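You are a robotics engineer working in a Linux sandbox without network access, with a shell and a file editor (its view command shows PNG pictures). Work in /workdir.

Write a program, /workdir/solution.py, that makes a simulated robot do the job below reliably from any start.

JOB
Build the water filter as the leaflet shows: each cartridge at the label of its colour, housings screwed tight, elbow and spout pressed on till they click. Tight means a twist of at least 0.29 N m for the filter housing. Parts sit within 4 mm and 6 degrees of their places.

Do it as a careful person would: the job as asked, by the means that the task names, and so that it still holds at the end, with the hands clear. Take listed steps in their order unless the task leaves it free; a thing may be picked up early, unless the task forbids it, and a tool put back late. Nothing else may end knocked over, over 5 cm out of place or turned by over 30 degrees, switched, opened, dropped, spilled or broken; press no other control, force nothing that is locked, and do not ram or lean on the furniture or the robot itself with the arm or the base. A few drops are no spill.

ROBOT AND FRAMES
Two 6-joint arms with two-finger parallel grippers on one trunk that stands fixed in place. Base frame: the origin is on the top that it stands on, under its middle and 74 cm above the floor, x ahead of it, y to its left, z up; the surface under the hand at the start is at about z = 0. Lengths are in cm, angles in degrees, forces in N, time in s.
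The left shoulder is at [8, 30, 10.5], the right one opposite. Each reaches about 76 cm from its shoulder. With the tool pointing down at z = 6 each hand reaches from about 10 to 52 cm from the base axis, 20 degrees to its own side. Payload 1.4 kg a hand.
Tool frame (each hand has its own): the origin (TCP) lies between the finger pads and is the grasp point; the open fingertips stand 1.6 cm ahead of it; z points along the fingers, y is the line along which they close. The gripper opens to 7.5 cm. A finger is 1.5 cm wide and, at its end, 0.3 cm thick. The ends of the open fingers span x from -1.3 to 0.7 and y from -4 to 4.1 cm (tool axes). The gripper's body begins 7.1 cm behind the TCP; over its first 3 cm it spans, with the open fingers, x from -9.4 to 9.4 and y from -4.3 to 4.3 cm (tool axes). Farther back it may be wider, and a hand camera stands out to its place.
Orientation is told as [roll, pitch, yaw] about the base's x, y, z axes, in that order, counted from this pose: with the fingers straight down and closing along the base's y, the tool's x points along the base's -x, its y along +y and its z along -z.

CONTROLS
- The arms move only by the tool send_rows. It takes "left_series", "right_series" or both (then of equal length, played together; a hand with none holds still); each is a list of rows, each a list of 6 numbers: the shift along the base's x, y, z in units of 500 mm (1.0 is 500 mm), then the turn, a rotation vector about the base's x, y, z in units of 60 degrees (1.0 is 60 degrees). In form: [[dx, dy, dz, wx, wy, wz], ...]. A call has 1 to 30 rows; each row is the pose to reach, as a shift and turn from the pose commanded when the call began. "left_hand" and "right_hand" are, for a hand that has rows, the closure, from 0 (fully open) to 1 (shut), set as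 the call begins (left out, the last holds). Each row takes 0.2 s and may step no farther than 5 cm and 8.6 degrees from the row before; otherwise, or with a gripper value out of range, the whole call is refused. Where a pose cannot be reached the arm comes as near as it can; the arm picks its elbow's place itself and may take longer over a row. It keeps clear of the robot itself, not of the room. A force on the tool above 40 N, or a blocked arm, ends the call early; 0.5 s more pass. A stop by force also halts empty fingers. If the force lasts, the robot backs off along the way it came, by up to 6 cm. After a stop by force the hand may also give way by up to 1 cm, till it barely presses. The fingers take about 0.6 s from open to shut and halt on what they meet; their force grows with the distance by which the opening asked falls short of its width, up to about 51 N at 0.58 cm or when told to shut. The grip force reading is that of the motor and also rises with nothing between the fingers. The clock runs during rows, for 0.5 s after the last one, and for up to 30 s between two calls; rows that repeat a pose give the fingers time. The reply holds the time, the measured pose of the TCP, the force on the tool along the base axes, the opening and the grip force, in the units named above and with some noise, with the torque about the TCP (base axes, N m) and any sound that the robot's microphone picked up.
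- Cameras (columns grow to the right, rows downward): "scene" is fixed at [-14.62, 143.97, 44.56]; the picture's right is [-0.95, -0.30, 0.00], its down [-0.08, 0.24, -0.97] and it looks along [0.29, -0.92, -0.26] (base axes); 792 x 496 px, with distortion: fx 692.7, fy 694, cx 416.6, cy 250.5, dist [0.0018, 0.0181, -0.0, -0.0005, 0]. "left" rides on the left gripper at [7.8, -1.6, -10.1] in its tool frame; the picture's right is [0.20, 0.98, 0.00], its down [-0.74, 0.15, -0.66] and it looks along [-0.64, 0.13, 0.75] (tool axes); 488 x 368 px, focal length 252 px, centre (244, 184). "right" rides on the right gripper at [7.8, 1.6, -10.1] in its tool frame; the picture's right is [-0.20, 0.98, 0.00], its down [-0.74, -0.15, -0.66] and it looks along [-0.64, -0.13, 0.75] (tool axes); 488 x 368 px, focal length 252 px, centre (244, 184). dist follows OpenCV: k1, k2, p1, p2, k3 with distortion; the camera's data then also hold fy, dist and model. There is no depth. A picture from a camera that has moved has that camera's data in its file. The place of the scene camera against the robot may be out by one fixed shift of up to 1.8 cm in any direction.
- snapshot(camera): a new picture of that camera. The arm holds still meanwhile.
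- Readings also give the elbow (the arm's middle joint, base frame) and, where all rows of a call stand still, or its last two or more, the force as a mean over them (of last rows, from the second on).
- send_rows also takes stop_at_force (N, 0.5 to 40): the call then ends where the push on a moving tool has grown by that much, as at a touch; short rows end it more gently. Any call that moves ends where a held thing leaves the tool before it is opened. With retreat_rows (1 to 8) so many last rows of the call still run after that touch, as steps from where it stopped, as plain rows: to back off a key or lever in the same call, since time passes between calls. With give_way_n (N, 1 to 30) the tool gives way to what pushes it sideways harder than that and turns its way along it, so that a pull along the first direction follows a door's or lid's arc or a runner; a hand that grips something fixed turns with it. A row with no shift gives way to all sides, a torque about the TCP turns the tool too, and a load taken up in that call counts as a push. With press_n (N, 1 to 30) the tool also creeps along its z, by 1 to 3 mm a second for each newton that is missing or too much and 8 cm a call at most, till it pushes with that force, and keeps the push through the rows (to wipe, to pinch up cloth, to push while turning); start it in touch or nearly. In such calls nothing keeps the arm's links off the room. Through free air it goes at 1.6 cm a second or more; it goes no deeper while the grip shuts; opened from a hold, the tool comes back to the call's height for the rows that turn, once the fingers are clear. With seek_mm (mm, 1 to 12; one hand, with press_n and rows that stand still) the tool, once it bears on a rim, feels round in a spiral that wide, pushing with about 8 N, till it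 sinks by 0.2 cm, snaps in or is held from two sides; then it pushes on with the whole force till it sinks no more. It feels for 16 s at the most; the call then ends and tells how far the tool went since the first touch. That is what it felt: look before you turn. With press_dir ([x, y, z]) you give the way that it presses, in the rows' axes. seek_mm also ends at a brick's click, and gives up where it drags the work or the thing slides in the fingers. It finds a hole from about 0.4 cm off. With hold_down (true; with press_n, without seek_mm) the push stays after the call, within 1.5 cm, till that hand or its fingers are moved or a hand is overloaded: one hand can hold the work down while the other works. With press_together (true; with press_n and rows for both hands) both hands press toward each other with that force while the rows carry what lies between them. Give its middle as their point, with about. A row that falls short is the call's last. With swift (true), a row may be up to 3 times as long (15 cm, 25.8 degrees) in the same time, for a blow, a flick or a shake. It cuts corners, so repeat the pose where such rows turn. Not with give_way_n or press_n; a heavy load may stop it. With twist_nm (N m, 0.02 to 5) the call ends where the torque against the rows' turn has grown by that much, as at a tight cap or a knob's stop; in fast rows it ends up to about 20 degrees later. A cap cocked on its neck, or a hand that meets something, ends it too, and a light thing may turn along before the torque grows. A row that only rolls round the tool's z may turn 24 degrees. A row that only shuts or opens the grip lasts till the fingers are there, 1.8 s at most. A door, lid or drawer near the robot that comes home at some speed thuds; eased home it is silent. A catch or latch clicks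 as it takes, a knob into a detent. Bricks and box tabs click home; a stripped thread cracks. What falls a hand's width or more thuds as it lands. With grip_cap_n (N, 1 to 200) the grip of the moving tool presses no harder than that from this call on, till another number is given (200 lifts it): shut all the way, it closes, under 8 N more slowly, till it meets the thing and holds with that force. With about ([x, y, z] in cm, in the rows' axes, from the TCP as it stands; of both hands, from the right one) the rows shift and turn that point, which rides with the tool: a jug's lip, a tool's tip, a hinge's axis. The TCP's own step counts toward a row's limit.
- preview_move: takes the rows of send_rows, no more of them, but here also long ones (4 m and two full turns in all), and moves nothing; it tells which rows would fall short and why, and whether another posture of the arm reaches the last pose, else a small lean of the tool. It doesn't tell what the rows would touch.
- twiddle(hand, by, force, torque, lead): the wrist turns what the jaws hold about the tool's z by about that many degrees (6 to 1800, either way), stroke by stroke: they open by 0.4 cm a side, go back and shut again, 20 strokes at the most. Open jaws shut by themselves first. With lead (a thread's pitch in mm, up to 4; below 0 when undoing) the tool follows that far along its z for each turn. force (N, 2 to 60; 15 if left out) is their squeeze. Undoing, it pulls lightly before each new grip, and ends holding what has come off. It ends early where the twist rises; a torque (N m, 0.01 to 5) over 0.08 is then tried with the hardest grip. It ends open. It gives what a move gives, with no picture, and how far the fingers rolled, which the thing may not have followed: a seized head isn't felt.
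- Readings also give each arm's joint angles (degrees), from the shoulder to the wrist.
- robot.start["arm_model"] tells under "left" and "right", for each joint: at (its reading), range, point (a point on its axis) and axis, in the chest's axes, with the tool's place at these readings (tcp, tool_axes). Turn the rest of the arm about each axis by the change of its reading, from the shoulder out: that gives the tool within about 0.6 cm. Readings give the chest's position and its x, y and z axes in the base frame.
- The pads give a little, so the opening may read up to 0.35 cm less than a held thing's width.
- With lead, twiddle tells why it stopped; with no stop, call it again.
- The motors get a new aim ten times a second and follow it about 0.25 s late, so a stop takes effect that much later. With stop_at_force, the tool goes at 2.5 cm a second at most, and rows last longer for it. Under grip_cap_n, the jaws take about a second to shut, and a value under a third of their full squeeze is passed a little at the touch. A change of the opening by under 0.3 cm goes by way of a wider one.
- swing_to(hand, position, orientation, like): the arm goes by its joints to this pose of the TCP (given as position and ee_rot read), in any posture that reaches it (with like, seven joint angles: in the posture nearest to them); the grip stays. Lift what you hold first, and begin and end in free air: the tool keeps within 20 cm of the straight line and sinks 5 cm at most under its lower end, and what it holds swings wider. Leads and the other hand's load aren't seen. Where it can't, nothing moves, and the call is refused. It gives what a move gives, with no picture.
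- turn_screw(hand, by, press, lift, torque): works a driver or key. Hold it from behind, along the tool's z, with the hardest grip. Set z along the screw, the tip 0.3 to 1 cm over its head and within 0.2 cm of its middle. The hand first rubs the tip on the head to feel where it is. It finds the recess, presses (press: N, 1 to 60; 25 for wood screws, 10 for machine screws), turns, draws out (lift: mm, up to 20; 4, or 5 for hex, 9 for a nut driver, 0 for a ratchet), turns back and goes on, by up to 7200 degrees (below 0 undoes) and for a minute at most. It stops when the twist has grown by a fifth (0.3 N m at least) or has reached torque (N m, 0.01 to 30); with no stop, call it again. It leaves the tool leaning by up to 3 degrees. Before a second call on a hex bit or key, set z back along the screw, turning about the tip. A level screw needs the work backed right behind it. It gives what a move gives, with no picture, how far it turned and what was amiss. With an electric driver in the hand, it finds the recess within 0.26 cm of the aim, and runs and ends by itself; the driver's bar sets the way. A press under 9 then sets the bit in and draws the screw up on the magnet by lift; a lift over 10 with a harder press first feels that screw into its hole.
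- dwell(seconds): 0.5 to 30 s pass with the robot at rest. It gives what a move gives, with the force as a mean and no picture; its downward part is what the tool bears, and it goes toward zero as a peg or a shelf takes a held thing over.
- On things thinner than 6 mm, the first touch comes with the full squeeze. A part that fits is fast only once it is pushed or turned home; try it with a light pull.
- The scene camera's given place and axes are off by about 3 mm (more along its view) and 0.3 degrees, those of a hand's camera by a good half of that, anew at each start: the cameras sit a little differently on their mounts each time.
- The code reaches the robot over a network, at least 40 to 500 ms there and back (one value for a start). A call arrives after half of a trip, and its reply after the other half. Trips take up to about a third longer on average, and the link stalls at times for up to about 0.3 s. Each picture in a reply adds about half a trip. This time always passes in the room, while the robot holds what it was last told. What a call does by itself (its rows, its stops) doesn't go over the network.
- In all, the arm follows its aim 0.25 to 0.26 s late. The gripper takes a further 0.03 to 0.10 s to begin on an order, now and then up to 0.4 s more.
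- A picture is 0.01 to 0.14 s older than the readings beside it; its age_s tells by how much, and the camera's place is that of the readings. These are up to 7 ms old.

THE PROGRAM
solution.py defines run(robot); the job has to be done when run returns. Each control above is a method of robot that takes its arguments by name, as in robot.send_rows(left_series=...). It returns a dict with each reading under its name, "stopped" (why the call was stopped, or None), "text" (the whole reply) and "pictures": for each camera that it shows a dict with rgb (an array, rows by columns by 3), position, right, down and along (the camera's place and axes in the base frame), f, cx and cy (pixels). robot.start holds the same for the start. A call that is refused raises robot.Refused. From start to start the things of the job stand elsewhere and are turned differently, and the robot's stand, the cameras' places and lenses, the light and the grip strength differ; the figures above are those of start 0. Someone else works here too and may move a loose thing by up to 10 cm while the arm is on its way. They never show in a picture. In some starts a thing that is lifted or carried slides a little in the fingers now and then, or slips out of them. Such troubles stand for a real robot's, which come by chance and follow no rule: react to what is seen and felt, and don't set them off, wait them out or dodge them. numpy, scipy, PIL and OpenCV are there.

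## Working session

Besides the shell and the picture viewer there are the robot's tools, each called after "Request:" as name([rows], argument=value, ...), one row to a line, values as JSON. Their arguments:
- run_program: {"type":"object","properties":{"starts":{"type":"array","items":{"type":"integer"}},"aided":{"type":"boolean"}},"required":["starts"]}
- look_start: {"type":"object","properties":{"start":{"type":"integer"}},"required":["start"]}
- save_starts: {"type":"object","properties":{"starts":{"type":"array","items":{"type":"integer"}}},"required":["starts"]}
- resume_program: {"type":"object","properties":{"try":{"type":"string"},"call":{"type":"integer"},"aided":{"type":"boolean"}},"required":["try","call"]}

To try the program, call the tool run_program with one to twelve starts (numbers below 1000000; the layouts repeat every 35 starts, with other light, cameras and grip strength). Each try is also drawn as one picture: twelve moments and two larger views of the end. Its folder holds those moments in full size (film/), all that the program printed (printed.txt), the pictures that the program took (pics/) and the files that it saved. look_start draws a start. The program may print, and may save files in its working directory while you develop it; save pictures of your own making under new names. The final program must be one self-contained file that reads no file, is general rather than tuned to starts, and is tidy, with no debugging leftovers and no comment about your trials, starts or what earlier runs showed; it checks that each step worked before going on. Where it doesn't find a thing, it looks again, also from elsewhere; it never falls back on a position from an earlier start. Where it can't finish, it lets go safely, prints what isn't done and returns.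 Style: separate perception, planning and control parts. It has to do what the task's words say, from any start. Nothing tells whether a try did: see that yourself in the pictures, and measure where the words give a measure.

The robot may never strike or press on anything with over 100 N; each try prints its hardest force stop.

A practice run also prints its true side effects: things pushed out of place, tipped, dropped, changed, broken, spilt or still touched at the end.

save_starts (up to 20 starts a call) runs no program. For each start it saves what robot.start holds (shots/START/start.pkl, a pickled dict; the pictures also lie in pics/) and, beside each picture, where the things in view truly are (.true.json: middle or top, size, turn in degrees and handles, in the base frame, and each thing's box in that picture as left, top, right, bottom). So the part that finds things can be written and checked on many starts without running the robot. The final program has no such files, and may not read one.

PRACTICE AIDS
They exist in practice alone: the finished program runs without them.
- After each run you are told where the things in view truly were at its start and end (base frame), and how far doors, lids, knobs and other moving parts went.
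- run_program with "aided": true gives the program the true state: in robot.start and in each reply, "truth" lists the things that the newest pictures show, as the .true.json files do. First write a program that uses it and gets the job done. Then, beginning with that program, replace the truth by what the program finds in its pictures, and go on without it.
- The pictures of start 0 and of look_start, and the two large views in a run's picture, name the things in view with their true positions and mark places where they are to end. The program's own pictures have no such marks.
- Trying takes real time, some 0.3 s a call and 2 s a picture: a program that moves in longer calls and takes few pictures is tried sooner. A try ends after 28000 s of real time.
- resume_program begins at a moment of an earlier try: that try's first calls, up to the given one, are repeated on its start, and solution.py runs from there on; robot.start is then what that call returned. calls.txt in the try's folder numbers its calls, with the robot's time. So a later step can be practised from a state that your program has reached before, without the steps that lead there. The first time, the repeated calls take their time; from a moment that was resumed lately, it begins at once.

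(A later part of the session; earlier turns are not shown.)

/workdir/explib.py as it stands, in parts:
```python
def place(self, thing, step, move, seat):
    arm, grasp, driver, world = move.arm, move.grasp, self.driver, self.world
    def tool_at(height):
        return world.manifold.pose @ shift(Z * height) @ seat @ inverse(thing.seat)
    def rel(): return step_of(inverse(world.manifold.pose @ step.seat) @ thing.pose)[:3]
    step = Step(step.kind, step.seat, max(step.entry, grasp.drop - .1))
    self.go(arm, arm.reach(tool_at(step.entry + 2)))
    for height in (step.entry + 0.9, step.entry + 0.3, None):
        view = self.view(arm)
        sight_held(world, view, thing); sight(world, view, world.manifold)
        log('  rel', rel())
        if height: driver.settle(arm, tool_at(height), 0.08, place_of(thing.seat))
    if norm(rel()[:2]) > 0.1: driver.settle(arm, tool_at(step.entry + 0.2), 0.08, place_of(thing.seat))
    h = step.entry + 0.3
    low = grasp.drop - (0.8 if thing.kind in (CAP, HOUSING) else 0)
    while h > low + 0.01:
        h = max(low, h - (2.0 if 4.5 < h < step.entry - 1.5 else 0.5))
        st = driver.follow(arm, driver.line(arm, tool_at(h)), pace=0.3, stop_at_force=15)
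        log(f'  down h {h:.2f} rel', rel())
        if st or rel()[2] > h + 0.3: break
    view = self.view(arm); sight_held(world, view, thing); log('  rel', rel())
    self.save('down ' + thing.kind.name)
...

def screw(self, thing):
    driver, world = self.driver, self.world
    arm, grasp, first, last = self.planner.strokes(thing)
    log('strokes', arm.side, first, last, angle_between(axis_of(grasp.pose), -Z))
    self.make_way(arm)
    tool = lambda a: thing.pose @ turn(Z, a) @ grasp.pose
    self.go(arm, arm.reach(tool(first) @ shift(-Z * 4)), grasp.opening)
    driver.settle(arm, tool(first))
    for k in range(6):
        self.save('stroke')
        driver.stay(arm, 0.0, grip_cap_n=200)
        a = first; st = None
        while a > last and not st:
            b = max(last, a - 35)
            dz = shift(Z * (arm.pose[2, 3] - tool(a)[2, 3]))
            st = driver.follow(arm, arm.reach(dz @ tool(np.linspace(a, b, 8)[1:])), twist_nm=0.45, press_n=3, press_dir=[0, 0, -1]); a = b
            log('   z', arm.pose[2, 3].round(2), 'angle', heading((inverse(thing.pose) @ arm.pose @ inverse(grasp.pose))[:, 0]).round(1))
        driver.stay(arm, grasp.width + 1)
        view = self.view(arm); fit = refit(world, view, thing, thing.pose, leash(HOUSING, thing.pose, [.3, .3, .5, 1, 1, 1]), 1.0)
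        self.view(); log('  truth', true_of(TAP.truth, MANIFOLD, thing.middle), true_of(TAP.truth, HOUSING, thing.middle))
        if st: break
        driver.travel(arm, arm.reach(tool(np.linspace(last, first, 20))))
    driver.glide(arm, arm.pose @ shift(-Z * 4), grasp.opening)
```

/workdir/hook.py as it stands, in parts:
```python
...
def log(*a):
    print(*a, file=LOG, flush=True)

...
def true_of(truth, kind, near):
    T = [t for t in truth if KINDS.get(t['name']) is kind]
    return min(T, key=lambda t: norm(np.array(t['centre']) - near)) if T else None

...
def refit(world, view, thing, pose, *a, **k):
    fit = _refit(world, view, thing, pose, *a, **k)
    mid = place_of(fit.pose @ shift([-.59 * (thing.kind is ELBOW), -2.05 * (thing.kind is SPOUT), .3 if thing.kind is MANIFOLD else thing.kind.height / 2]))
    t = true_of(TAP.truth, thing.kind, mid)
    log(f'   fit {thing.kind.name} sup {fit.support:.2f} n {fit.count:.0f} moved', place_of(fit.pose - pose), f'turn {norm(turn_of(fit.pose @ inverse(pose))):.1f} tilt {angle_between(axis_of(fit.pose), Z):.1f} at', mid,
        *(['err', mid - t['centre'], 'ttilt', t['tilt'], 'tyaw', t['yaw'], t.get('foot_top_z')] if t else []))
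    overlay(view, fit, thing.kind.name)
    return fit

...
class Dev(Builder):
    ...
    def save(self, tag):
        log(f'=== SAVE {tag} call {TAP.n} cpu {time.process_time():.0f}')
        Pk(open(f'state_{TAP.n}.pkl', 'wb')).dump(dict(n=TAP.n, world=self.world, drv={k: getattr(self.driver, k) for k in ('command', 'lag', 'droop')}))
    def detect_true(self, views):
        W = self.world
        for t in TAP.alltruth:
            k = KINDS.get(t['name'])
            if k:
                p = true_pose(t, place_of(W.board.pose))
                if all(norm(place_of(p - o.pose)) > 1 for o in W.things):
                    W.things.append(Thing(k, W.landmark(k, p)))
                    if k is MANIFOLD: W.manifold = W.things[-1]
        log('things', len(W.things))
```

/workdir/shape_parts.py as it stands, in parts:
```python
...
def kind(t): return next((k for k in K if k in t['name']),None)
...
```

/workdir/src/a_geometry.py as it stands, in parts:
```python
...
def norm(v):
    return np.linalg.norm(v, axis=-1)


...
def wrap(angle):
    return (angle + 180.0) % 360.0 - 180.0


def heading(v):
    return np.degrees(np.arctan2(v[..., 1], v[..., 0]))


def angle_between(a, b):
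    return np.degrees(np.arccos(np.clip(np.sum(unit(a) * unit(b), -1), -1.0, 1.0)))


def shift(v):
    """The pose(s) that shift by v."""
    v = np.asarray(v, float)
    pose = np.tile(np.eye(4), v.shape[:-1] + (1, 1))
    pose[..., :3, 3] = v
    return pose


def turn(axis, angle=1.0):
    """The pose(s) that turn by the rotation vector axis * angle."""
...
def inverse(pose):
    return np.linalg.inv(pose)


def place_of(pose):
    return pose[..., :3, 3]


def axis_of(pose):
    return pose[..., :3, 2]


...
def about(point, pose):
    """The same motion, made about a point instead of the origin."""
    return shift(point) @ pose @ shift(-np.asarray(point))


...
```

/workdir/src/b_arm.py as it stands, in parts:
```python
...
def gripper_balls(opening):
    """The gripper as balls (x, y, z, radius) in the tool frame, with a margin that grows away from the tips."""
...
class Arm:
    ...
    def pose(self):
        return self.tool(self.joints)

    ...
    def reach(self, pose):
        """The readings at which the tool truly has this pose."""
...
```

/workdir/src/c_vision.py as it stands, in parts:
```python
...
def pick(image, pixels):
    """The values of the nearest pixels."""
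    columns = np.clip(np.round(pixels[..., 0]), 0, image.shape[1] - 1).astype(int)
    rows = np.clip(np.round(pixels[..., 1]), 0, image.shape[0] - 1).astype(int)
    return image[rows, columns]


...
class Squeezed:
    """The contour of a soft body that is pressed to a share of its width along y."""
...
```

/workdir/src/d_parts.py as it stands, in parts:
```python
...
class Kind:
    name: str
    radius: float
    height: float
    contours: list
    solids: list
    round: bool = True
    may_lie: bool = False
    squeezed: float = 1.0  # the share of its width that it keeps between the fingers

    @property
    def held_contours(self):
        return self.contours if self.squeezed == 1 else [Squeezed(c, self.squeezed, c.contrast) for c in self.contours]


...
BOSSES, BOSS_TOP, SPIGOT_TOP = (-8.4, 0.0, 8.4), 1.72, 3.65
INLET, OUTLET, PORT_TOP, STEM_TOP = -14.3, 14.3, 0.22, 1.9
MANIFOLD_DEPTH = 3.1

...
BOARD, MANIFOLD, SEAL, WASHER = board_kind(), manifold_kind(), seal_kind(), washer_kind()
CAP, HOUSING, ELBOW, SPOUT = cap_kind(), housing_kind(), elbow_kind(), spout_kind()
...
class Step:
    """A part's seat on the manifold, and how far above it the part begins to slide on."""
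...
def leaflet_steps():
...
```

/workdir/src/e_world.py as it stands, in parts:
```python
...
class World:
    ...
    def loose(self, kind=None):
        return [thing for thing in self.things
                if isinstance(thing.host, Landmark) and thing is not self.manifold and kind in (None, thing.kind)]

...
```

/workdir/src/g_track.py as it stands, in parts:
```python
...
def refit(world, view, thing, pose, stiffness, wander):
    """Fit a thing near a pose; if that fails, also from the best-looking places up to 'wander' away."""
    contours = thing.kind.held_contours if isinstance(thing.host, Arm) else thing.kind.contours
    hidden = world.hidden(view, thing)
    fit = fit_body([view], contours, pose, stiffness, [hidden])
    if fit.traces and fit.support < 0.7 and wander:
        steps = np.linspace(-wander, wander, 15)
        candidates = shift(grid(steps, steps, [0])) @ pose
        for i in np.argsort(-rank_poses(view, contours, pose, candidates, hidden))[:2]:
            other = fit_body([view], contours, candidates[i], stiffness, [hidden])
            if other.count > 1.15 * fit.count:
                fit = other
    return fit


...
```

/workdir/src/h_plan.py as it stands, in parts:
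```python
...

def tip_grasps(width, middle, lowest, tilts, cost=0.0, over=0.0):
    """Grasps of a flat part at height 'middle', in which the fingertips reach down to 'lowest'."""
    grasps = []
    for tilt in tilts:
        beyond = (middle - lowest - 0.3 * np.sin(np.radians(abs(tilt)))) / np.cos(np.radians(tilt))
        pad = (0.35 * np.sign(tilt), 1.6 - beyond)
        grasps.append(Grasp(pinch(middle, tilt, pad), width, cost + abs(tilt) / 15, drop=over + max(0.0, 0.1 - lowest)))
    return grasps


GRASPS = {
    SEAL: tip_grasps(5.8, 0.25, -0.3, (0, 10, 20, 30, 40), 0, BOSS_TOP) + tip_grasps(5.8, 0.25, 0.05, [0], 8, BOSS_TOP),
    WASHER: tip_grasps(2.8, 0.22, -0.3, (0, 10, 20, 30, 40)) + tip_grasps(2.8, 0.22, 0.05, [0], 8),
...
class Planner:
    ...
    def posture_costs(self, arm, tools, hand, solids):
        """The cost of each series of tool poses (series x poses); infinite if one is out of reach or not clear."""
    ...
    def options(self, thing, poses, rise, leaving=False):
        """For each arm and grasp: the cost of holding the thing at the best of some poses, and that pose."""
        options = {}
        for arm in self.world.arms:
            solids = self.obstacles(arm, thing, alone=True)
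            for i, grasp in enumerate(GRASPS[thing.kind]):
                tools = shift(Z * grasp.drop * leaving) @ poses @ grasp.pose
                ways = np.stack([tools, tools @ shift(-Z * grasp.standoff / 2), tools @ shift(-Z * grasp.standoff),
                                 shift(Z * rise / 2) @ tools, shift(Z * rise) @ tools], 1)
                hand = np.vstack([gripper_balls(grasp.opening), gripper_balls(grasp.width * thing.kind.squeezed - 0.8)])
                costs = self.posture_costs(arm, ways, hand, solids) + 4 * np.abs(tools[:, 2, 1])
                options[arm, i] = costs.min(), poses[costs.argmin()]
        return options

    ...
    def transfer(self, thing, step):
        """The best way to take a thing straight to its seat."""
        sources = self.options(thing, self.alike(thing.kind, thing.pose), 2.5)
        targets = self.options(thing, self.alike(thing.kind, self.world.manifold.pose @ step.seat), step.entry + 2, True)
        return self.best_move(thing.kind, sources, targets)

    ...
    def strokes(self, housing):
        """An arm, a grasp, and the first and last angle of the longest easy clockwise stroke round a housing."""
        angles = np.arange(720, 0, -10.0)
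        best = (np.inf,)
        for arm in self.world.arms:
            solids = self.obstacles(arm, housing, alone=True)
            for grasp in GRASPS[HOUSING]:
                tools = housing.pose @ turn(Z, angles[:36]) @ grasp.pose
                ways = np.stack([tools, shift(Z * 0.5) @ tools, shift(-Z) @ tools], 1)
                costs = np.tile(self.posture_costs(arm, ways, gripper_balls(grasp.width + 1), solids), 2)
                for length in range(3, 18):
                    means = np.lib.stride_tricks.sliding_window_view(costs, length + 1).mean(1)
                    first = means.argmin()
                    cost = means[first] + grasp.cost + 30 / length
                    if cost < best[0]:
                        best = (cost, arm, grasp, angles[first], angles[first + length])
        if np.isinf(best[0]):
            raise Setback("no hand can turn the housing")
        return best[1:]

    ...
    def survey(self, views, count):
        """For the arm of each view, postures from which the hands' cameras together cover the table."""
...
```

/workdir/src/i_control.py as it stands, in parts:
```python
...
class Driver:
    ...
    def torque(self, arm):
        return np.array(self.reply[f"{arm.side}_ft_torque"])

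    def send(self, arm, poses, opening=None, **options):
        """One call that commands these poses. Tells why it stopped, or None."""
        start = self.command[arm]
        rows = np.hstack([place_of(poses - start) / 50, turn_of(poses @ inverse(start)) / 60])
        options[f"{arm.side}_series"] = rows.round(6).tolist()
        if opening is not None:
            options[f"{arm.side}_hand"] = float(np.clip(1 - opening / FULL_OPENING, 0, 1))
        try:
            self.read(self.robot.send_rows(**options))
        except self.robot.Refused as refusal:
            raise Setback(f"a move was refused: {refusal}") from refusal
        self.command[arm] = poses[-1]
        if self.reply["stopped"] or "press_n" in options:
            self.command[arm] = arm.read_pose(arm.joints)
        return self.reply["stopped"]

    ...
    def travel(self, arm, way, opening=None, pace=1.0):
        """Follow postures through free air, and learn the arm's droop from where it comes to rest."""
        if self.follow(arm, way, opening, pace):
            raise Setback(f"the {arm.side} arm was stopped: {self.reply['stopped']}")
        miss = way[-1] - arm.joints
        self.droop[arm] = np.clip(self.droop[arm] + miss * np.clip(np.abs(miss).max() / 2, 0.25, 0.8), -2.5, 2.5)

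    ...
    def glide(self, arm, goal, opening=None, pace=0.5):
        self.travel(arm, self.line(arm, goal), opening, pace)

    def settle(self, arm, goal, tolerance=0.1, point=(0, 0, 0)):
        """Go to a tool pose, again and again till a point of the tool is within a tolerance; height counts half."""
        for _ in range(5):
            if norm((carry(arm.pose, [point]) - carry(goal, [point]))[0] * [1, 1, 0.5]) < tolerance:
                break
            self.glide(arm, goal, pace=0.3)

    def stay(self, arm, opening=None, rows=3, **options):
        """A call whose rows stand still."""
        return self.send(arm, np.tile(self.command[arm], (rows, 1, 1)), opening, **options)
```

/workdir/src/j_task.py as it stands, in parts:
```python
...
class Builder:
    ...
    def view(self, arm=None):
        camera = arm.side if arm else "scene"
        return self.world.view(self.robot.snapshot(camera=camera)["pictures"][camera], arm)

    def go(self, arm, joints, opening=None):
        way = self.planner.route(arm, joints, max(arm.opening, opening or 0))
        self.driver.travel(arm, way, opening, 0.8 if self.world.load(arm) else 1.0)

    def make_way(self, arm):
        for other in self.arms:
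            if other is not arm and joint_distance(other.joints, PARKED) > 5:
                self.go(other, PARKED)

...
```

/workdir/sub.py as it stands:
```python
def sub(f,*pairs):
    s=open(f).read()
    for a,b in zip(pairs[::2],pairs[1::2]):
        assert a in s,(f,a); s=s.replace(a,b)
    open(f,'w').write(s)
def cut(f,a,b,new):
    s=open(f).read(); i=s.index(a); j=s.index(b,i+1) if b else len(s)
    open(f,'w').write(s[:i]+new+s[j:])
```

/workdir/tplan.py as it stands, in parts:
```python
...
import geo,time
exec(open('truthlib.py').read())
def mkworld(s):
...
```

```bash
cd /workdir; python - <<'E'
from sub import *
sub('src/d_parts.py','MANIFOLD_DEPTH = 3.1','MANIFOLD_DEPTH = 3.2','''    squeezed: float = 1.0  # the share of its width that it keeps between the fingers

    @property
    def held_contours(self):
        return self.contours if self.squeezed == 1 else [Squeezed(c, self.squeezed, c.contrast) for c in self.contours]
''','''    squeezed: float = 1.0  # the least share of its width that it keeps between the fingers

    def held_contours(self, opening):
        share = np.clip((opening + 0.12) / (2 * self.radius), self.squeezed, 1)
        return self.contours if share == 1 else [Squeezed(c, share, c.contrast) for c in self.contours]
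''')
sub('src/g_track.py','thing.kind.held_contours if','thing.kind.held_contours(thing.host.opening) if')
sub('src/h_plan.py','cost=0.0, over=0.0','cost=0.0','drop=over + max','drop=max',', 0, BOSS_TOP)',')',', 8, BOSS_TOP)',', 8)',
'''                hand = np.vstack([gripper_balls(grasp.opening), gripper_balls(grasp.width * thing.kind.squeezed - 0.8)])''',
'''                shut = grasp.width * (1 if leaving else thing.kind.squeezed)
                hand = np.vstack([gripper_balls(grasp.opening), gripper_balls(shut)])''',
'''                for length in range(3, 18):
                    means = np.lib.stride_tricks.sliding_window_view(costs, length + 1).mean(1)
                    first = means.argmin()
''','''                doors = self.posture_costs(arm, tools[:, None] @ shift([-2 * Z, -4 * Z]), gripper_balls(7), solids)
                for length in range(3, 18):
                    spans = np.lib.stride_tricks.sliding_window_view([costs, np.tile(doors, 2)], length + 1, 1)
                    means = spans[0].mean(1) + spans[1].min(1)
                    first = means.argmin()
''','angles[first], angles[first + length])','angles[first], angles[first + length], angles[first + spans[1, first].argmin()])')
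sub('src/i_control.py','''        if self.reply["stopped"] or "press_n" in options:''','''        if self.reply["stopped"] or "press_n" in options or "out of reach" in self.reply["text"]:''')
sub('truthlib.py','-.3 if','-.2 if'); sub('hook.py','.3 if thing','.2 if thing')
sub('hook.py','''        for t in TAP.alltruth:''','''        for t in TAP.alltruth + globals().get('EXTRA', []):''')
cut('explib.py','def screw',None,'''def screw(self, thing):
    driver, world = self.driver, self.world
    arm, grasp, first, last, door = self.planner.strokes(thing)
    log('strokes', arm.side, first, last, door, angle_between(axis_of(grasp.pose), -Z))
    self.make_way(arm)
    tool = lambda a: thing.pose @ turn(Z, a) @ grasp.pose
    self.go(arm, arm.reach(tool(door) @ shift(-Z * 4)), grasp.opening)
    driver.glide(arm, tool(door)); a = door
    for k in range(9):
        driver.travel(arm, arm.reach(tool(np.linspace(a, first, 20)))); driver.settle(arm, tool(first), .15)
        self.save('stroke')
        driver.stay(arm, 0.0, grip_cap_n=200)
        a = first; st = None
        while a > last + 10 and not st:
            b = max(last, a - 60)
            st = driver.send(arm, about(place_of(thing.pose), turn(Z, np.linspace(0, b - a, 9)[1:])) @ driver.command[arm], twist_nm=0.45, **(dict(press_n=3, press_dir=[0, 0, -1]) if k < 2 else {})); a = b
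            log('   z', arm.pose[2, 3].round(2), 'angle', heading((inverse(thing.pose) @ arm.pose @ inverse(grasp.pose))[:, 0]).round(1))
        if st:
            for i in range(5):
                driver.send(arm, about(place_of(thing.pose), turn(Z, np.array([-1, -2, -2, -2.]))) @ driver.command[arm])
                log('   z', arm.pose[2, 3].round(2), 'angle', heading((inverse(thing.pose) @ arm.pose @ inverse(grasp.pose))[:, 0]).round(1))
                if driver.torque(arm)[2] > .55: break
            st = driver.torque(arm)[2] > .3
        a = first + wrap(heading((inverse(thing.pose) @ arm.pose @ inverse(grasp.pose))[:, 0]) - first + 90) - 90
        driver.stay(arm, grasp.width + 1.2)
        self.view(arm); log('  truth', true_of(TAP.truth, MANIFOLD, thing.middle), true_of(TAP.truth, HOUSING, thing.middle))
        if st: break
    driver.travel(arm, arm.reach(tool(np.linspace(a, door, 20))))
    driver.glide(arm, arm.pose @ shift(-Z * 4), grasp.opening)
''')
sub('explib.py','''    step = Step(step.kind, step.seat, max(step.entry, grasp.drop - .1))
''','','driver.settle(arm, tool_at(height), 0.08, place_of(thing.seat))','driver.settle(arm, tool_at(height), 0.15, place_of(thing.seat))','''    if norm(rel()[:2]) > 0.1: driver.settle(arm, tool_at(step.entry + 0.2), 0.08, place_of(thing.seat))
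''','')
E
cat > exp2.py <<'E'
def do(B, st):
    log('=====', st.kind.name)
    m, th = min(((B.planner.transfer(t, st), t) for t in B.world.loose(st.kind)), key=lambda x: x[0].cost)
    log('move', m.arm.side, angle_between(axis_of(m.grasp.pose), -Z), m.cost)
    if m.cost > 99: return
    seat = inverse(B.world.manifold.pose) @ m.target
    B.pick(th, m); B.save('picked')
    place(B, th, st, m, seat); B.save('placed')
    return th
def run(robot):
    global EXTRA
    Dev.detect = Dev.detect_true; S = leaflet_steps()
    B = Dev(robot)
    y = true_of(TAP.truth, MANIFOLD, 0)['centre'][1]
    e = {16: ([42.5, 28.9, 2.4], -46, [44.7, -3.7, 7.1], 71), 11: ([50.5, 26.1, 2.4], -95, [47.9, -9.7, 7.1], 145), -14: ([47.6, -1.1, 2.4], 14, [44.8, -28.8, 7.1], -82)}.get(y)
    EXTRA = [dict(name='inlet elbow', centre=e[0], yaw=e[1], tilt=0), dict(name='swan-neck spout', centre=e[2], yaw=e[3], tilt=0)] if e else []
    B.survey(); B.save('survey')
    try:
        for st in {16: S[15:] + S[0:15:3], 11: S[15:] + S[1:15:3], -14: S[15:] + S[2:15:3]}.get(y, S[2:15:3]):
            th = do(B, st)
            if st.kind is HOUSING:
                th.seat = shift([st.seat[0, 3], 0, 1.1]); screw(B, th); B.save('screwed')
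    except Exception:
        log(traceback.format_exc()); print(traceback.format_exc()[-300:])
E
python build.py truthlib.py hook.py explib.py exp2.py
```

```text
(no output)
```

Request:
run_program(starts=[8,19,12], aided=true)

```text
start 8: the program ran to its end; ended at 494 s after 295 calls; force stops 1, the hardest at 40 N; side effects: none; picture: runs/010_start8/film.png
truly, at the start (base frame, cm): filter manifold middle [33.5, 16.0, 4.1], turned -90.0 degrees; housing seal middle [25.5, 39.5, 1.7], turned -90.0 degrees; cartridge washer middle [45.0, 23.5, 1.6], turned -90.0 degrees; cream filter cartridge middle [41.0, 48.3, 4.7], turned -46.0 degrees; centring cap middle [22.7, 11.5, 1.6], turned -44.0 degrees; housing seal middle [35.0, 39.5, 1.7], turned -90.0 degrees; cartridge washer middle [45.0, 16.0, 1.6], turned -90.0 degrees; black filter cartridge middle [55.8, 41.1, 4.0], turned 74.0 degrees; centring cap middle [6.9, -9.8, 0.9], turned 121.0 degrees; housing seal middle [44.5, 39.5, 1.7], turned -90.0 degrees; cartridge washer middle [45.0, 8.5, 1.6], turned -90.0 degrees; orange filter cartridge middle [28.3, 63.5, 4.0], turned 87.0 degrees; centring cap middle [50.1, -20.7, 1.6], turned 170.0 degrees; filter housing middle [21.1, -7.3, 6.4], turned 107.0 degrees; filter housing middle [33.9, -20.0, 6.4], turned 70.0 degrees; filter housing middle [49.8, -12.9, 6.4], turned -124.0 degrees
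truly, at the end (base frame, cm): filter manifold middle [33.5, 16.1, 4.1], turned -90.0 degrees; housing seal middle [33.5, 24.5, 4.1], turned -145.0 degrees; cartridge washer middle [45.0, 23.5, 1.6], turned -90.0 degrees; cream filter cartridge middle [33.5, 24.5, 10.1], turned -87.0 degrees; centring cap middle [22.7, 11.5, 1.6], turned -44.0 degrees; housing seal middle [35.0, 39.5, 1.7], turned -90.0 degrees; black filter cartridge middle [55.8, 41.1, 4.0], turned 74.0 degrees; centring cap middle [33.4, 24.5, 14.3], turned -152.0 degrees; housing seal middle [44.5, 39.5, 1.7], turned -90.0 degrees; cartridge washer middle [45.0, 8.5, 1.6], turned -90.0 degrees; orange filter cartridge middle [28.3, 63.5, 4.0], turned 87.0 degrees; centring cap middle [50.1, -20.7, 1.6], turned 170.0 degrees; filter housing middle [33.5, 24.5, 10.1], turned 172.0 degrees; filter housing middle [33.9, -20.0, 6.4], turned 70.0 degrees; filter housing middle [49.8, -12.9, 6.4], turned -124.0 degrees; inlet elbow middle [33.5, 30.9, 5.9], turned -89.0 degrees

start 19: the program ran to its end; ended at 138 s after 85 calls; force stops 0; side effects: purifier board is still touched; purifier seal0 is still touched; picture: runs/010_start19/film.png
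truly, at the start (base frame, cm): filter manifold middle [33.5, 11.0, 4.1], turned -90.0 degrees; housing seal middle [25.5, 34.5, 1.7], turned -90.0 degrees; cartridge washer middle [45.0, 18.5, 1.6], turned -90.0 degrees; cream filter cartridge middle [37.3, 41.7, 4.7], turned 70.0 degrees; centring cap middle [10.5, -3.0, 0.9], turned -38.0 degrees; housing seal middle [35.0, 34.5, 1.7], turned -90.0 degrees; cartridge washer middle [45.0, 11.0, 1.6], turned -90.0 degrees; black filter cartridge middle [47.2, 42.7, 4.7], turned -173.0 degrees; centring cap middle [22.4, 2.8, 1.6], turned 144.0 degrees; housing seal middle [44.5, 34.5, 1.7], turned -90.0 degrees; cartridge washer middle [45.0, 3.5, 1.6], turned -90.0 degrees; orange filter cartridge middle [30.9, 49.3, 4.7], turned -172.0 degrees; centring cap middle [42.4, -27.2, 1.6], turned 165.0 degrees; filter housing middle [20.5, -20.2, 6.4], turned 20.0 degrees; filter housing middle [32.5, -25.4, 6.4], turned -145.0 degrees; filter housing middle [47.2, -19.1, 6.4], turned 167.0 degrees
truly, at the end (base frame, cm): filter manifold middle [33.5, 11.0, 4.1], turned -90.0 degrees; housing seal middle [25.4, 34.8, 1.7], turned -90.0 degrees; cream filter cartridge middle [37.3, 41.7, 4.7], turned 70.0 degrees; centring cap middle [10.5, -3.0, 0.9], turned -38.0 degrees; housing seal middle [35.0, 34.5, 1.7], turned -90.0 degrees; cartridge washer middle [45.0, 11.0, 1.6], turned -90.0 degrees; black filter cartridge middle [47.2, 42.7, 4.7], turned -173.0 degrees; centring cap middle [22.4, 2.8, 1.6], turned 144.0 degrees; housing seal middle [44.5, 34.5, 1.7], turned -90.0 degrees; cartridge washer middle [45.0, 3.5, 1.6], turned -90.0 degrees; orange filter cartridge middle [30.9, 49.3, 4.7], turned -172.0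 degrees; centring cap middle [42.4, -27.2, 1.6], turned 165.0 degrees; filter housing middle [20.5, -20.2, 6.4], turned 20.0 degrees; filter housing middle [32.5, -25.4, 6.4], turned -145.0 degrees; filter housing middle [47.2, -19.1, 6.4], turned 167.0 degrees; inlet elbow middle [33.5, 25.9, 5.9], turned -90.0 degrees
solution.py", line 1716, in run
    th = do(B, st)
  File "solution.py", line 1703, in do
    B.pick(th, m); B.save('picked')
    ~~~~~~^^^^^^^
  File "solution.py", line 1529, in pick
    raise Setback(f"the {thing.kind.name} isn't in the fingers")
<run_path>.Setback: the seal isn't in the fingers

start 12: the program ran to its end; ended at 112 s after 63 calls; force stops 1, the hardest at 40 N; side effects: none; picture: runs/010_start12/film.png
truly, at the start (base frame, cm): filter manifold middle [33.5, -14.0, 4.1], turned -90.0 degrees; housing seal middle [25.5, 9.5, 1.7], turned -90.0 degrees; cartridge washer middle [45.0, -6.5, 1.6], turned -90.0 degrees; cream filter cartridge middle [40.9, 26.3, 4.7], turned 86.0 degrees; centring cap middle [24.3, -30.3, 1.6], turned 176.0 degrees; housing seal middle [35.0, 9.5, 1.7], turned -90.0 degrees; cartridge washer middle [45.0, -14.0, 1.6], turned -90.0 degrees; black filter cartridge middle [50.8, 20.4, 4.7], turned -18.0 degrees; centring cap middle [18.2, -12.0, 1.3], turned -82.0 degrees; housing seal middle [44.5, 9.5, 1.7], turned -90.0 degrees; cartridge washer middle [45.0, -21.5, 1.6], turned -90.0 degrees; orange filter cartridge middle [32.8, 24.8, 4.7], turned 56.0 degrees; centring cap middle [10.4, -45.5, 0.9], turned -12.0 degrees; filter housing middle [25.7, -53.5, 6.4], turned 20.0 degrees; filter housing middle [30.3, -43.5, 6.4], turned 175.0 degrees; filter housing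 middle [48.1, -49.0, 6.4], turned 43.0 degrees
truly, at the end (base frame, cm): filter manifold middle [36.9, -8.0, 4.7], turned -77.0 degrees; housing seal middle [25.5, 9.5, 1.7], turned -90.0 degrees; cartridge washer middle [45.0, -6.5, 1.6], turned -90.0 degrees; cream filter cartridge middle [40.9, 26.3, 4.7], turned 86.0 degrees; centring cap middle [24.3, -30.3, 1.6], turned 176.0 degrees; housing seal middle [35.0, 11.6, 1.4], turned -92.0 degrees; cartridge washer middle [45.0, -14.0, 1.6], turned -90.0 degrees; black filter cartridge middle [50.8, 20.4, 4.7], turned -18.0 degrees; centring cap middle [18.2, -12.0, 1.3], turned -82.0 degrees; housing seal middle [44.5, 9.5, 1.7], turned -90.0 degrees; cartridge washer middle [45.0, -21.5, 1.6], turned -90.0 degrees; orange filter cartridge middle [32.8, 24.8, 4.7], turned 56.0 degrees; centring cap middle [10.4, -45.5, 0.9], turned -12.0 degrees; filter housing middle [25.7, -53.5, 6.4], turned 20.0 degrees; filter housing middle [30.3, -43.5, 6.4], turned 175.0 degrees; filter housing middle [48.1, -49.0, 6.4], turned 43.0 degrees
9, in travel
    raise Setback(f"the {arm.side} arm was stopped: {self.reply['stopped']}")
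<run_path>.Setback: the right arm was stopped: stopped in row 13 (right hand): the force on the tool passed its limit at 40 N (the readings are from after the stop); the commanded pose is now the measured one
```

```bash
cd /workdir && sed -i 's/s\/, \/,\/g"/s\/, \/,\/g; s\/the commanded pose is now the measured one\/CM\/; s\/press_dir: \\[0,0,-1\\]\/\/; s\/ at \\[[^]]*\\]\/\/"/' lg; W=260 ./lg 010_start8 '===== elbow' '===== seal' | tail -27;  W=250 ./lg 010_start8 'strokes' | sed 's/{twist[^}]*}//; s/truth {name: filter manifold,centre: \(\[[^]]*\]\).*yaw: \(-[89][0-9]\).*housing,centre/TR \1 \2/; s/size: [^]]*\]//' | grep -v SAVE | cut -c1-170
```

```text
 down h 0.98 rel [-0.02 -0.08 1.11]
#54 t104 l n3 {stop_at_force: 15} [33.21,30.29,7.02] F [1.8,-0.3,1.5] T [0.04,0.03,-0.02] w 1.77 57.5 
 down h 0.48 rel [-0.09 -0.05 0.48]
#55 t105 l n3 {stop_at_force: 15} [33.15,30.23,6.88] F [0.4,-0.2,3.5] T [0.25,0.2,-0.03] w 1.77 57.8 heard: snap
 down h 0.00 rel [-0.03 -0.1 0.34]
 fit elbow sup 0.86 n 15 moved [ 0.01 -0.01 0.01] turn 0.3 tilt 0.5
 rel [-0.02 -0.1 0.35]
=== SAVE down elbow call 56 cpu 4
#57 t107 l n6 {press_n: 8,} [33.14,30.25,6.84] F [2.4,-1.6,8.4] T [0.25,0.35,-0.05] w 1.77 58.1 
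 pressed rel [-0.05 -0.1 0.31]
#58 t109 l n6 {press_n: 15,} [33.14,30.26,6.78] F [1.6,-1.7,14.4] T [0.14,0.57,-0.06] w 1.78 57.8 
 pressed rel [-0.06 -0.09 0.26]
#59 t111 l n6 {press_n: 22,} [33.13,30.27,6.73] F [0.7,-2.6,21.0] T [0.09,0.66,-0.08] w 1.78 58.1 
 pressed rel [-0.07 -0.07 0.22]
#60 t113 l n6 {press_n: 30,} [32.94,30.27,6.41] F [-0.6,-3.0,28.1] T [0.11,0.77,-0.1] w 1.78 57.7 
 pressed rel [-0.09 -0.26 -0.09]
 fit elbow sup 0.80 n 15 moved [-0.04 0.04 0. ] turn 1.3 tilt 1.5
 rel [-0.13 -0.29 -0.09]
#62 t115 l n2 [32.98,30.29,6.36] F [-0.8,-3.2,27.2] T [0.17,0.74,-0.09] w 1.78 58.1 
#63 t116 l n3 {left_hand: 0.53} [32.97,30.24,5.32] F [0.0,-0.2,-0.5] T [-0.06,0.05,-0.03] w 3.47 0.1 stops so far: 1,the hardest at 40 N | stopped in row 1 (left hand): the force on the tool passed its limit at 40 N (the readings are from after the stop); CM
#64 t118 l n5 [33.07,30.45,10.04] F [-1.3,-0.9,-3.0] T [0.04,-0.02,0.02] w 3.47 0.0 stops so far: 1,the hardest at 40 N
 fit elbow sup 0.65 n 22 moved [ 0.36 -0.53 0.4 ] turn 1.2 tilt 1.8
 placed rel [ 0.43 0.07 -0.8 ]
=== SAVE placed call 65 cpu 4
===== spout
move left 29.999999999999993 inf
===== seal
strokes left 520.0 350.0 440.0 14.999999999999996
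#203 t316 l n6 {left_hand: 0.03} [32.74,24.32,18.99] F [-2.8,-0.2,-3.2] T [0.02,-0.01,0.02] w 7.24 0.0 stops so far: 1,the hardest at 40 N
#204 t318 l n5 [33.69,24.42,15.08] F [1.1,-0.6,1.7] T [0.04,0.05,0.02] w 7.24 0.1 stops so far: 1,the hardest at 40 N
#205 t322 l n14 [33.86,24.19,15.0] F [-5.3,1.3,-2.3] T [-0.03,-0.04,-0.05] w 7.24 0.0 stops so far: 1,the hardest at 40 N
#206 t323 l n2 [33.87,24.36,14.9] F [2.3,-1.5,1.7] T [-0.01,0.02,0.05] w 7.24 0.0 stops so far: 1,the hardest at 40 N
#207 t325 l n3 {grip_cap_n: 200,left_hand: 1.0} [33.75,24.39,14.89] F [2.5,-1.0,0.8] T [0.07,0.4,-0.05] w 5.55 57.9 stops so far: 1,the hardest at 40 N
#208 t327 l n8  [33.62,24.19,14.85] F [1.0,-0.1,5.7] T [-0.12,-0.22,0.07] w 5.55 57.5 stops so far: 1,the hardest at 40 N
 z 14.88 angle 101.3
#209 t329 l n8  [33.33,24.22,14.71] F [0.0,0.9,5.6] T [-0.41,0.63,0.07] w 5.55 58.0 stops so far: 1,the hardest at 40 N
 z 14.78 angle 42.0
#210 t332 l n8  [33.18,24.51,14.67] F [1.7,-1.5,7.2] T [-0.09,0.82,0.07] w 5.55 57.6 stops so far: 1,the hardest at 40 N
 z 14.79 angle -9.0
#211 t333 l n3 {left_hand: 0.08} [33.27,25.15,14.36] F [0.1,-0.2,1.8] T [-0.09,0.01,0.06] w 6.82 0.0 stops so far: 1,the hardest at 40 N
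 TR [33.5,16.0,4.1] -90: [33.5,24.4,10.8],,yaw: 10.0,tilt: 0,foot_top_z: [5.0,16.5]}
#213 t337 l n14 [33.31,24.96,14.36] F [4.7,0.1,2.1] T [-0.06,0.05,-0.06] w 6.82 0.0 stops so far: 1,the hardest at 40 N
#214 t341 l n13 [33.63,25.08,14.45] F [0.6,0.5,-1.0] T [-0.05,-0.01,-0.08] w 6.82 0.1 stops so far: 1,the hardest at 40 N
#215 t342 l n4 [33.62,24.69,14.86] F [-2.6,1.2,-3.4] T [-0.04,-0.01,-0.03] w 6.82 0.0 stops so far: 1,the hardest at 40 N
#216 t344 l n3 [33.89,24.69,14.8] F [-0.9,0.6,-0.7] T [0.02,0.02,-0.04] w 6.82 0.1 stops so far: 1,the hardest at 40 N
#217 t345 l n3 [33.87,24.73,14.83] F [-2.2,0.6,-1.8] T [0.03,-0.03,0.01] w 6.82 0.0 stops so far: 1,the hardest at 40 N
#218 t346 l n3 [33.83,24.7,14.92] F [-0.8,1.0,-1.2] T [-0.04,-0.01,0.0] w 6.82 0.1 stops so far: 1,the hardest at 40 N
#219 t348 l n3 [33.87,24.68,14.95] F [0.8,0.7,-0.1] T [-0.02,-0.01,-0.03] w 6.82 0.0 stops so far: 1,the hardest at 40 N
#220 t349 l n3 {grip_cap_n: 200,left_hand: 1.0} [33.89,24.68,14.95] F [1.0,0.3,-0.1] T [0.09,0.42,-0.01] w 5.4 57.8 stops so far: 1,the hardest at 40 N
#221 t352 l n8  [34.01,24.44,14.88] F [5.9,-2.7,4.8] T [0.3,0.28,0.09] w 5.4 57.7 stops so far: 1,the hardest at 40 N
 z 14.9 angle 100.4
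#222 t354 l n8  [33.53,23.92,14.81] F [-0.9,2.0,2.8] T [-0.75,0.54,0.13] w 5.4 57.9 stops so far: 1,the hardest at 40 N
 z 14.86 angle 41.4
#223 t357 l n8  [32.79,24.01,14.74] F [3.0,-1.0,6.4] T [-0.25,0.65,0.04] w 5.4 58.1 stops so far: 1,the hardest at 40 N
 z 14.86 angle -10.2
#224 t358 l n3 {left_hand: 0.08} [32.67,24.96,14.32] F [-0.8,-0.9,0.8] T [-0.06,-0.02,0.01] w 6.81 0.1 stops so far: 1,the hardest at 40 N
 TR [33.5,16.0,4.1] -90: [33.5,24.4,10.6],,yaw: -158.0,tilt: 0,foot_top_z: [4.9,16.4]}
#226 t362 l n14 [32.77,24.64,14.92] F [2.3,-0.6,0.8] T [-0.01,0.05,-0.02] w 6.81 0.1 stops so far: 1,the hardest at 40 N
#227 t366 l n14 [33.43,24.84,14.93] F [-1.5,0.9,-2.5] T [-0.09,-0.02,-0.05] w 6.81 0.1 stops so far: 1,the hardest at 40 N
#228 t367 l n4 [33.42,24.98,14.33] F [-2.5,1.8,-2.3] T [-0.07,-0.05,0.01] w 6.81 0.0 stops so far: 1,the hardest at 40 N
#229 t369 l n4 [33.36,24.91,14.02] F [-1.0,1.4,-0.7] T [-0.03,0.02,-0.01] w 6.81 0.0 stops so far: 1,the hardest at 40 N
#230 t370 l n4 [33.43,24.88,14.16] F [-3.7,1.6,-1.8] T [-0.05,-0.04,0.0] w 6.81 0.1 stops so far: 1,the hardest at 40 N
#231 t372 l n4 [33.47,24.98,14.06] F [-2.8,0.9,-1.6] T [-0.03,-0.03,-0.02] w 6.81 0.0 stops so far: 1,the hardest at 40 N
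#232 t374 l n4 [33.58,24.96,13.91] F [-2.7,1.8,-2.1] T [-0.07,-0.02,-0.02] w 6.81 0.1 stops so far: 1,the hardest at 40 N
#233 t375 l n3 {grip_cap_n: 200,left_hand: 1.0} [33.9,24.83,13.93] F [-2.1,0.8,-0.3] T [-0.19,-0.17,-0.03] w 5.47 57.7 stops so far: 1,the hardest at 40 N
#234 t378 l n8  [34.05,24.37,13.95] F [2.3,-0.2,-0.2] T [-0.24,-0.15,0.13] w 5.47 57.9 stops so far: 1,the hardest at 40 N
 z 13.97 angle 101.2
#235 t380 l n8  [33.6,24.08,13.89] F [7.8,-4.5,0.1] T [-0.2,0.39,0.09] w 5.47 58.0 stops so far: 1,the hardest at 40 N
 z 13.94 angle 40.6
#236 t382 l n8  [32.91,24.09,13.87] F [-0.1,-7.4,-0.2] T [0.32,0.55,0.03] w 5.47 57.9 stops so far: 1,the hardest at 40 N
 z 13.96 angle -11.2
#237 t384 l n3 {left_hand: 0.08} [33.04,26.14,13.89] F [1.2,-1.6,-0.3] T [-0.06,-0.03,0.01] w 6.84 0.0 stops so far: 1,the hardest at 40 N
 TR [33.5,16.0,4.1] -90: [33.5,24.4,10.5],,yaw: 31.0,tilt: 0,foot_top_z: [4.8,16.2]}
#239 t388 l n14 [32.9,24.66,14.14] F [2.5,-0.5,0.6] T [-0.07,0.03,-0.03] w 6.84 0.0 stops so far: 1,the hardest at 40 N
#240 t392 l n14 [33.58,24.84,13.94] F [-2.8,-0.2,-1.4] T [-0.05,-0.01,-0.02] w 6.84 0.0 stops so far: 1,the hardest at 40 N
#241 t393 l n4 [33.36,24.97,13.94] F [-1.8,2.0,-2.5] T [-0.02,-0.04,-0.04] w 6.84 0.1 stops so far: 1,the hardest at 40 N
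#242 t395 l n4 [33.46,24.95,14.03] F [1.2,0.8,1.1] T [-0.09,0.06,-0.04] w 6.84 0.0 stops so far: 1,the hardest at 40 N
#243 t396 l n4 [33.49,24.98,13.93] F [-3.7,2.9,-2.8] T [0.03,-0.01,-0.03] w 6.84 0.0 stops so far: 1,the hardest at 40 N
#244 t398 l n4 [33.45,24.95,14.13] F [0.4,0.8,-0.3] T [-0.02,0.0,-0.08] w 6.84 0.0 stops so far: 1,the hardest at 40 N
#245 t399 l n4 [33.45,24.82,14.08] F [-5.5,1.9,-4.7] T [-0.03,-0.03,-0.08] w 6.84 0.0 stops so far: 1,the hardest at 40 N
#246 t401 l n3 {grip_cap_n: 200,left_hand: 1.0} [33.87,24.74,14.15] F [-1.2,1.7,-0.4] T [-0.16,0.04,-0.04] w 5.44 57.4 stops so far: 1,the hardest at 40 N
#247 t403 l n8  [33.97,24.32,14.13] F [1.6,1.3,-0.1] T [-0.9,-0.48,0.15] w 5.44 57.5 stops so far: 1,the hardest at 40 N
 z 14.14 angle 101.7
#248 t406 l n8  [33.49,24.13,14.07] F [3.6,-2.0,2.6] T [-0.38,0.44,0.1] w 5.45 57.8 stops so far: 1,the hardest at 40 N
 z 14.12 angle 40.5
#249 t408 l n8  [32.86,24.23,14.05] F [1.2,-5.3,1.1] T [0.12,0.6,0.04] w 5.45 57.2 stops so far: 1,the hardest at 40 N
 z 14.14 angle -10.8
#250 t410 l n3 {left_hand: 0.08} [33.11,26.08,14.07] F [-0.9,-1.3,0.3] T [-0.06,-0.02,0.04] w 6.85 0.2 stops so far: 1,the hardest at 40 N
 TR [33.5,16.0,4.1] -90: [33.5,24.4,10.4],,yaw: -138.0,tilt: 0,foot_top_z: [4.7,16.1]}
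#252 t414 l n14 [32.89,24.56,14.15] F [5.5,-2.6,3.0] T [0.0,0.0,0.0] w 6.85 0.1 stops so far: 1,the hardest at 40 N
#253 t417 l n14 [33.7,24.88,13.89] F [1.3,0.3,0.0] T [-0.01,-0.03,-0.05] w 6.85 0.1 stops so far: 1,the hardest at 40 N
#254 t419 l n4 [33.43,24.91,14.12] F [0.1,1.1,-2.0] T [-0.04,-0.02,-0.06] w 6.85 0.0 stops so far: 1,the hardest at 40 N
#255 t420 l n4 [33.41,24.92,14.09] F [-2.2,2.0,-2.6] T [-0.02,0.01,-0.08] w 6.85 0.1 stops so far: 1,the hardest at 40 N
#256 t422 l n4 [33.45,25.04,14.01] F [-1.1,0.5,-2.1] T [-0.07,0.01,0.0] w 6.85 0.0 stops so far: 1,the hardest at 40 N
#257 t424 l n4 [33.55,25.09,13.99] F [-4.2,0.9,-2.8] T [-0.03,-0.04,-0.03] w 6.85 0.0 stops so far: 1,the hardest at 40 N
#258 t425 l n4 [33.44,25.06,14.04] F [-1.6,1.2,-2.3] T [-0.03,-0.03,-0.04] w 6.85 0.1 stops so far: 1,the hardest at 40 N
#259 t427 l n3 {grip_cap_n: 200,left_hand: 1.0} [33.89,24.89,14.01] F [-0.1,0.6,-0.1] T [-0.24,-0.47,-0.03] w 5.46 58.1 stops so far: 1,the hardest at 40 N
#260 t429 l n8  [33.99,24.38,13.97] F [1.4,2.7,1.1] T [-0.91,-0.07,0.11] w 5.46 58.0 stops so far: 1,the hardest at 40 N
 z 13.98 angle 101.7
#261 t432 l n8  [33.56,24.1,13.94] F [4.5,-2.4,1.3] T [-0.41,0.47,0.09] w 5.46 57.6 stops so far: 1,the hardest at 40 N
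 z 13.99 angle 40.9
#262 t434 l n8  [32.92,24.17,13.92] F [1.8,-6.4,1.1] T [0.27,0.56,0.0] w 5.46 57.9 stops so far: 1,the hardest at 40 N
 z 14.01 angle -11.2
#263 t436 l n3 {left_hand: 0.08} [33.13,26.36,13.97] F [2.0,-1.2,0.2] T [-0.08,-0.02,-0.03] w 6.81 0.0 stops so far: 1,the hardest at 40 N
 TR [33.5,16.0,4.1] -90: [33.5,24.4,10.3],,yaw: 50.0,tilt: 0,foot_top_z: [4.6,16.0]}
#265 t440 l n14 [33.0,24.67,14.0] F [2.0,-1.3,1.5] T [-0.06,0.05,-0.01] w 6.81 0.1 stops so far: 1,the hardest at 40 N
#266 t443 l n14 [33.74,24.7,14.06] F [0.7,1.2,0.2] T [-0.05,-0.01,-0.03] w 6.81 0.0 stops so far: 1,the hardest at 40 N
#267 t445 l n4 [33.49,24.85,14.12] F [-0.9,0.8,-1.8] T [-0.05,-0.03,-0.04] w 6.81 0.0 stops so far: 1,the hardest at 40 N
#268 t446 l n4 [33.52,24.95,14.03] F [-1.2,0.5,-1.8] T [-0.01,0.0,0.0] w 6.81 0.0 stops so far: 1,the hardest at 40 N
#269 t448 l n4 [33.43,25.05,13.99] F [-3.0,0.8,-1.9] T [-0.01,-0.02,-0.05] w 6.81 0.1 stops so far: 1,the hardest at 40 N
#270 t449 l n4 [33.43,25.05,13.8] F [-2.1,0.8,-2.1] T [-0.05,-0.01,0.0] w 6.81 0.0 stops so far: 1,the hardest at 40 N
#271 t451 l n4 [33.39,24.83,13.88] F [0.1,0.8,0.0] T [-0.06,0.02,0.0] w 6.81 0.0 stops so far: 1,the hardest at 40 N
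#272 t452 l n3 {grip_cap_n: 200,left_hand: 1.0} [33.82,24.76,13.99] F [-1.6,0.4,0.0] T [-0.19,-0.5,-0.01] w 5.47 57.5 stops so far: 1,the hardest at 40 N
#273 t455 l n8  [33.87,24.35,13.94] F [1.4,1.4,1.0] T [-0.83,-0.26,0.18] w 5.47 58.2 stops so far: 1,the hardest at 40 N
 z 13.95 angle 101.6
#274 t457 l n8  [33.48,24.17,13.9] F [5.1,-2.5,1.7] T [-0.4,0.41,0.09] w 5.47 57.9 stops so far: 1,the hardest at 40 N
 z 13.96 angle 40.4
#275 t460 l n8  [32.9,24.32,13.86] F [-0.9,-8.0,0.1] T [0.4,0.51,0.01] w 5.47 58.6 stops so far: 1,the hardest at 40 N
 z 13.96 angle -11.3
#276 t461 l n3 {left_hand: 0.08} [33.08,26.26,13.88] F [1.1,-1.5,0.0] T [-0.06,-0.04,0.04] w 6.92 0.0 stops so far: 1,the hardest at 40 N
 TR [33.5,16.1,4.1] -90: [33.5,24.5,10.2],,yaw: -121.0,tilt: 0,foot_top_z: [4.4,15.9]}
#278 t465 l n14 [32.87,24.74,14.11] F [4.0,-0.8,1.7] T [-0.04,0.02,-0.07] w 6.92 0.1 stops so far: 1,the hardest at 40 N
#279 t469 l n14 [33.78,24.82,13.98] F [0.6,-0.7,-0.1] T [-0.05,-0.03,-0.03] w 6.92 0.2 stops so far: 1,the hardest at 40 N
#280 t470 l n4 [33.47,25.0,14.1] F [1.0,0.9,-0.9] T [-0.03,-0.03,-0.07] w 6.92 0.0 stops so far: 1,the hardest at 40 N
#281 t472 l n4 [33.54,24.99,14.04] F [-1.9,2.1,-2.0] T [-0.05,-0.02,-0.09] w 6.92 0.1 stops so far: 1,the hardest at 40 N
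#282 t473 l n4 [33.36,24.92,14.01] F [-1.7,1.5,-1.3] T [-0.06,-0.03,0.0] w 6.92 0.0 stops so far: 1,the hardest at 40 N
#283 t475 l n4 [33.45,24.95,14.12] F [-3.2,1.0,-2.3] T [-0.06,-0.04,-0.03] w 6.92 0.1 stops so far: 1,the hardest at 40 N
#284 t477 l n4 [33.41,25.02,13.95] F [-2.2,0.4,-1.6] T [-0.05,-0.06,-0.05] w 6.92 0.1 stops so far: 1,the hardest at 40 N
#285 t478 l n3 {grip_cap_n: 200,left_hand: 1.0} [33.91,24.87,14.0] F [-0.3,0.0,-0.5] T [-0.19,-0.53,-0.04] w 5.4 57.8 stops so far: 1,the hardest at 40 N
#286 t481 l n8  [33.97,24.39,13.94] F [3.3,1.8,0.7] T [-0.77,0.14,0.15] w 5.4 57.9 stops so far: 1,the hardest at 40 N
 z 13.95 angle 101.9
#287 t482 l n8  [34.04,24.26,13.93] F [0.5,2.1,0.2] T [-0.52,-0.08,-0.26] w 5.4 57.6 stops so far: 1,the hardest at 40 N | stopped in row 3 (left hand): the torque grew b
 z 13.94 angle 92.9
#288 t484 l n4 [34.02,24.25,13.92] F [0.1,0.6,0.2] T [-0.23,-0.04,0.05] w 5.4 58.3 stops so far: 1,the hardest at 40 N
 z 13.93 angle 92.7
#289 t485 l n4 [34.02,24.24,13.93] F [-1.7,0.1,-0.4] T [-0.15,-0.1,0.26] w 5.4 57.6 stops so far: 1,the hardest at 40 N
 z 13.94 angle 92.6
#290 t487 l n4 [34.01,24.22,13.92] F [-1.1,-0.8,0.5] T [0.0,-0.05,0.53] w 5.4 57.9 stops so far: 1,the hardest at 40 N
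 z 13.93 angle 92.3
#291 t488 l n4 [34.01,24.21,13.92] F [-2.6,-1.8,0.7] T [0.45,-0.14,0.78] w 5.4 57.4 stops so far: 1,the hardest at 40 N
 z 13.93 angle 92.0
#292 t490 l n3 {left_hand: 0.08} [33.98,24.54,13.91] F [-3.5,1.6,-2.4] T [0.04,-0.04,0.04] w 6.82 0.1 stops so far: 1,the hardest at 40 N
 TR [33.5,16.1,4.1] -90: [33.5,24.5,10.1],,yaw: 172.0,tilt: 0,foot_top_z: [4.4,15.8]}
#294 t492 l n5 [33.28,23.68,14.77] F [1.1,0.1,0.2] T [0.03,0.01,0.03] w 6.82 0.1 stops so far: 1,the hardest at 40 N
#295 t494 l n5 {left_hand: 0.03} [32.41,23.5,18.91] F [-1.3,0.7,-2.1] T [0.01,-0.01,-0.01] w 7.21 0.0 stops so far: 1,the hardest at 40 N
```

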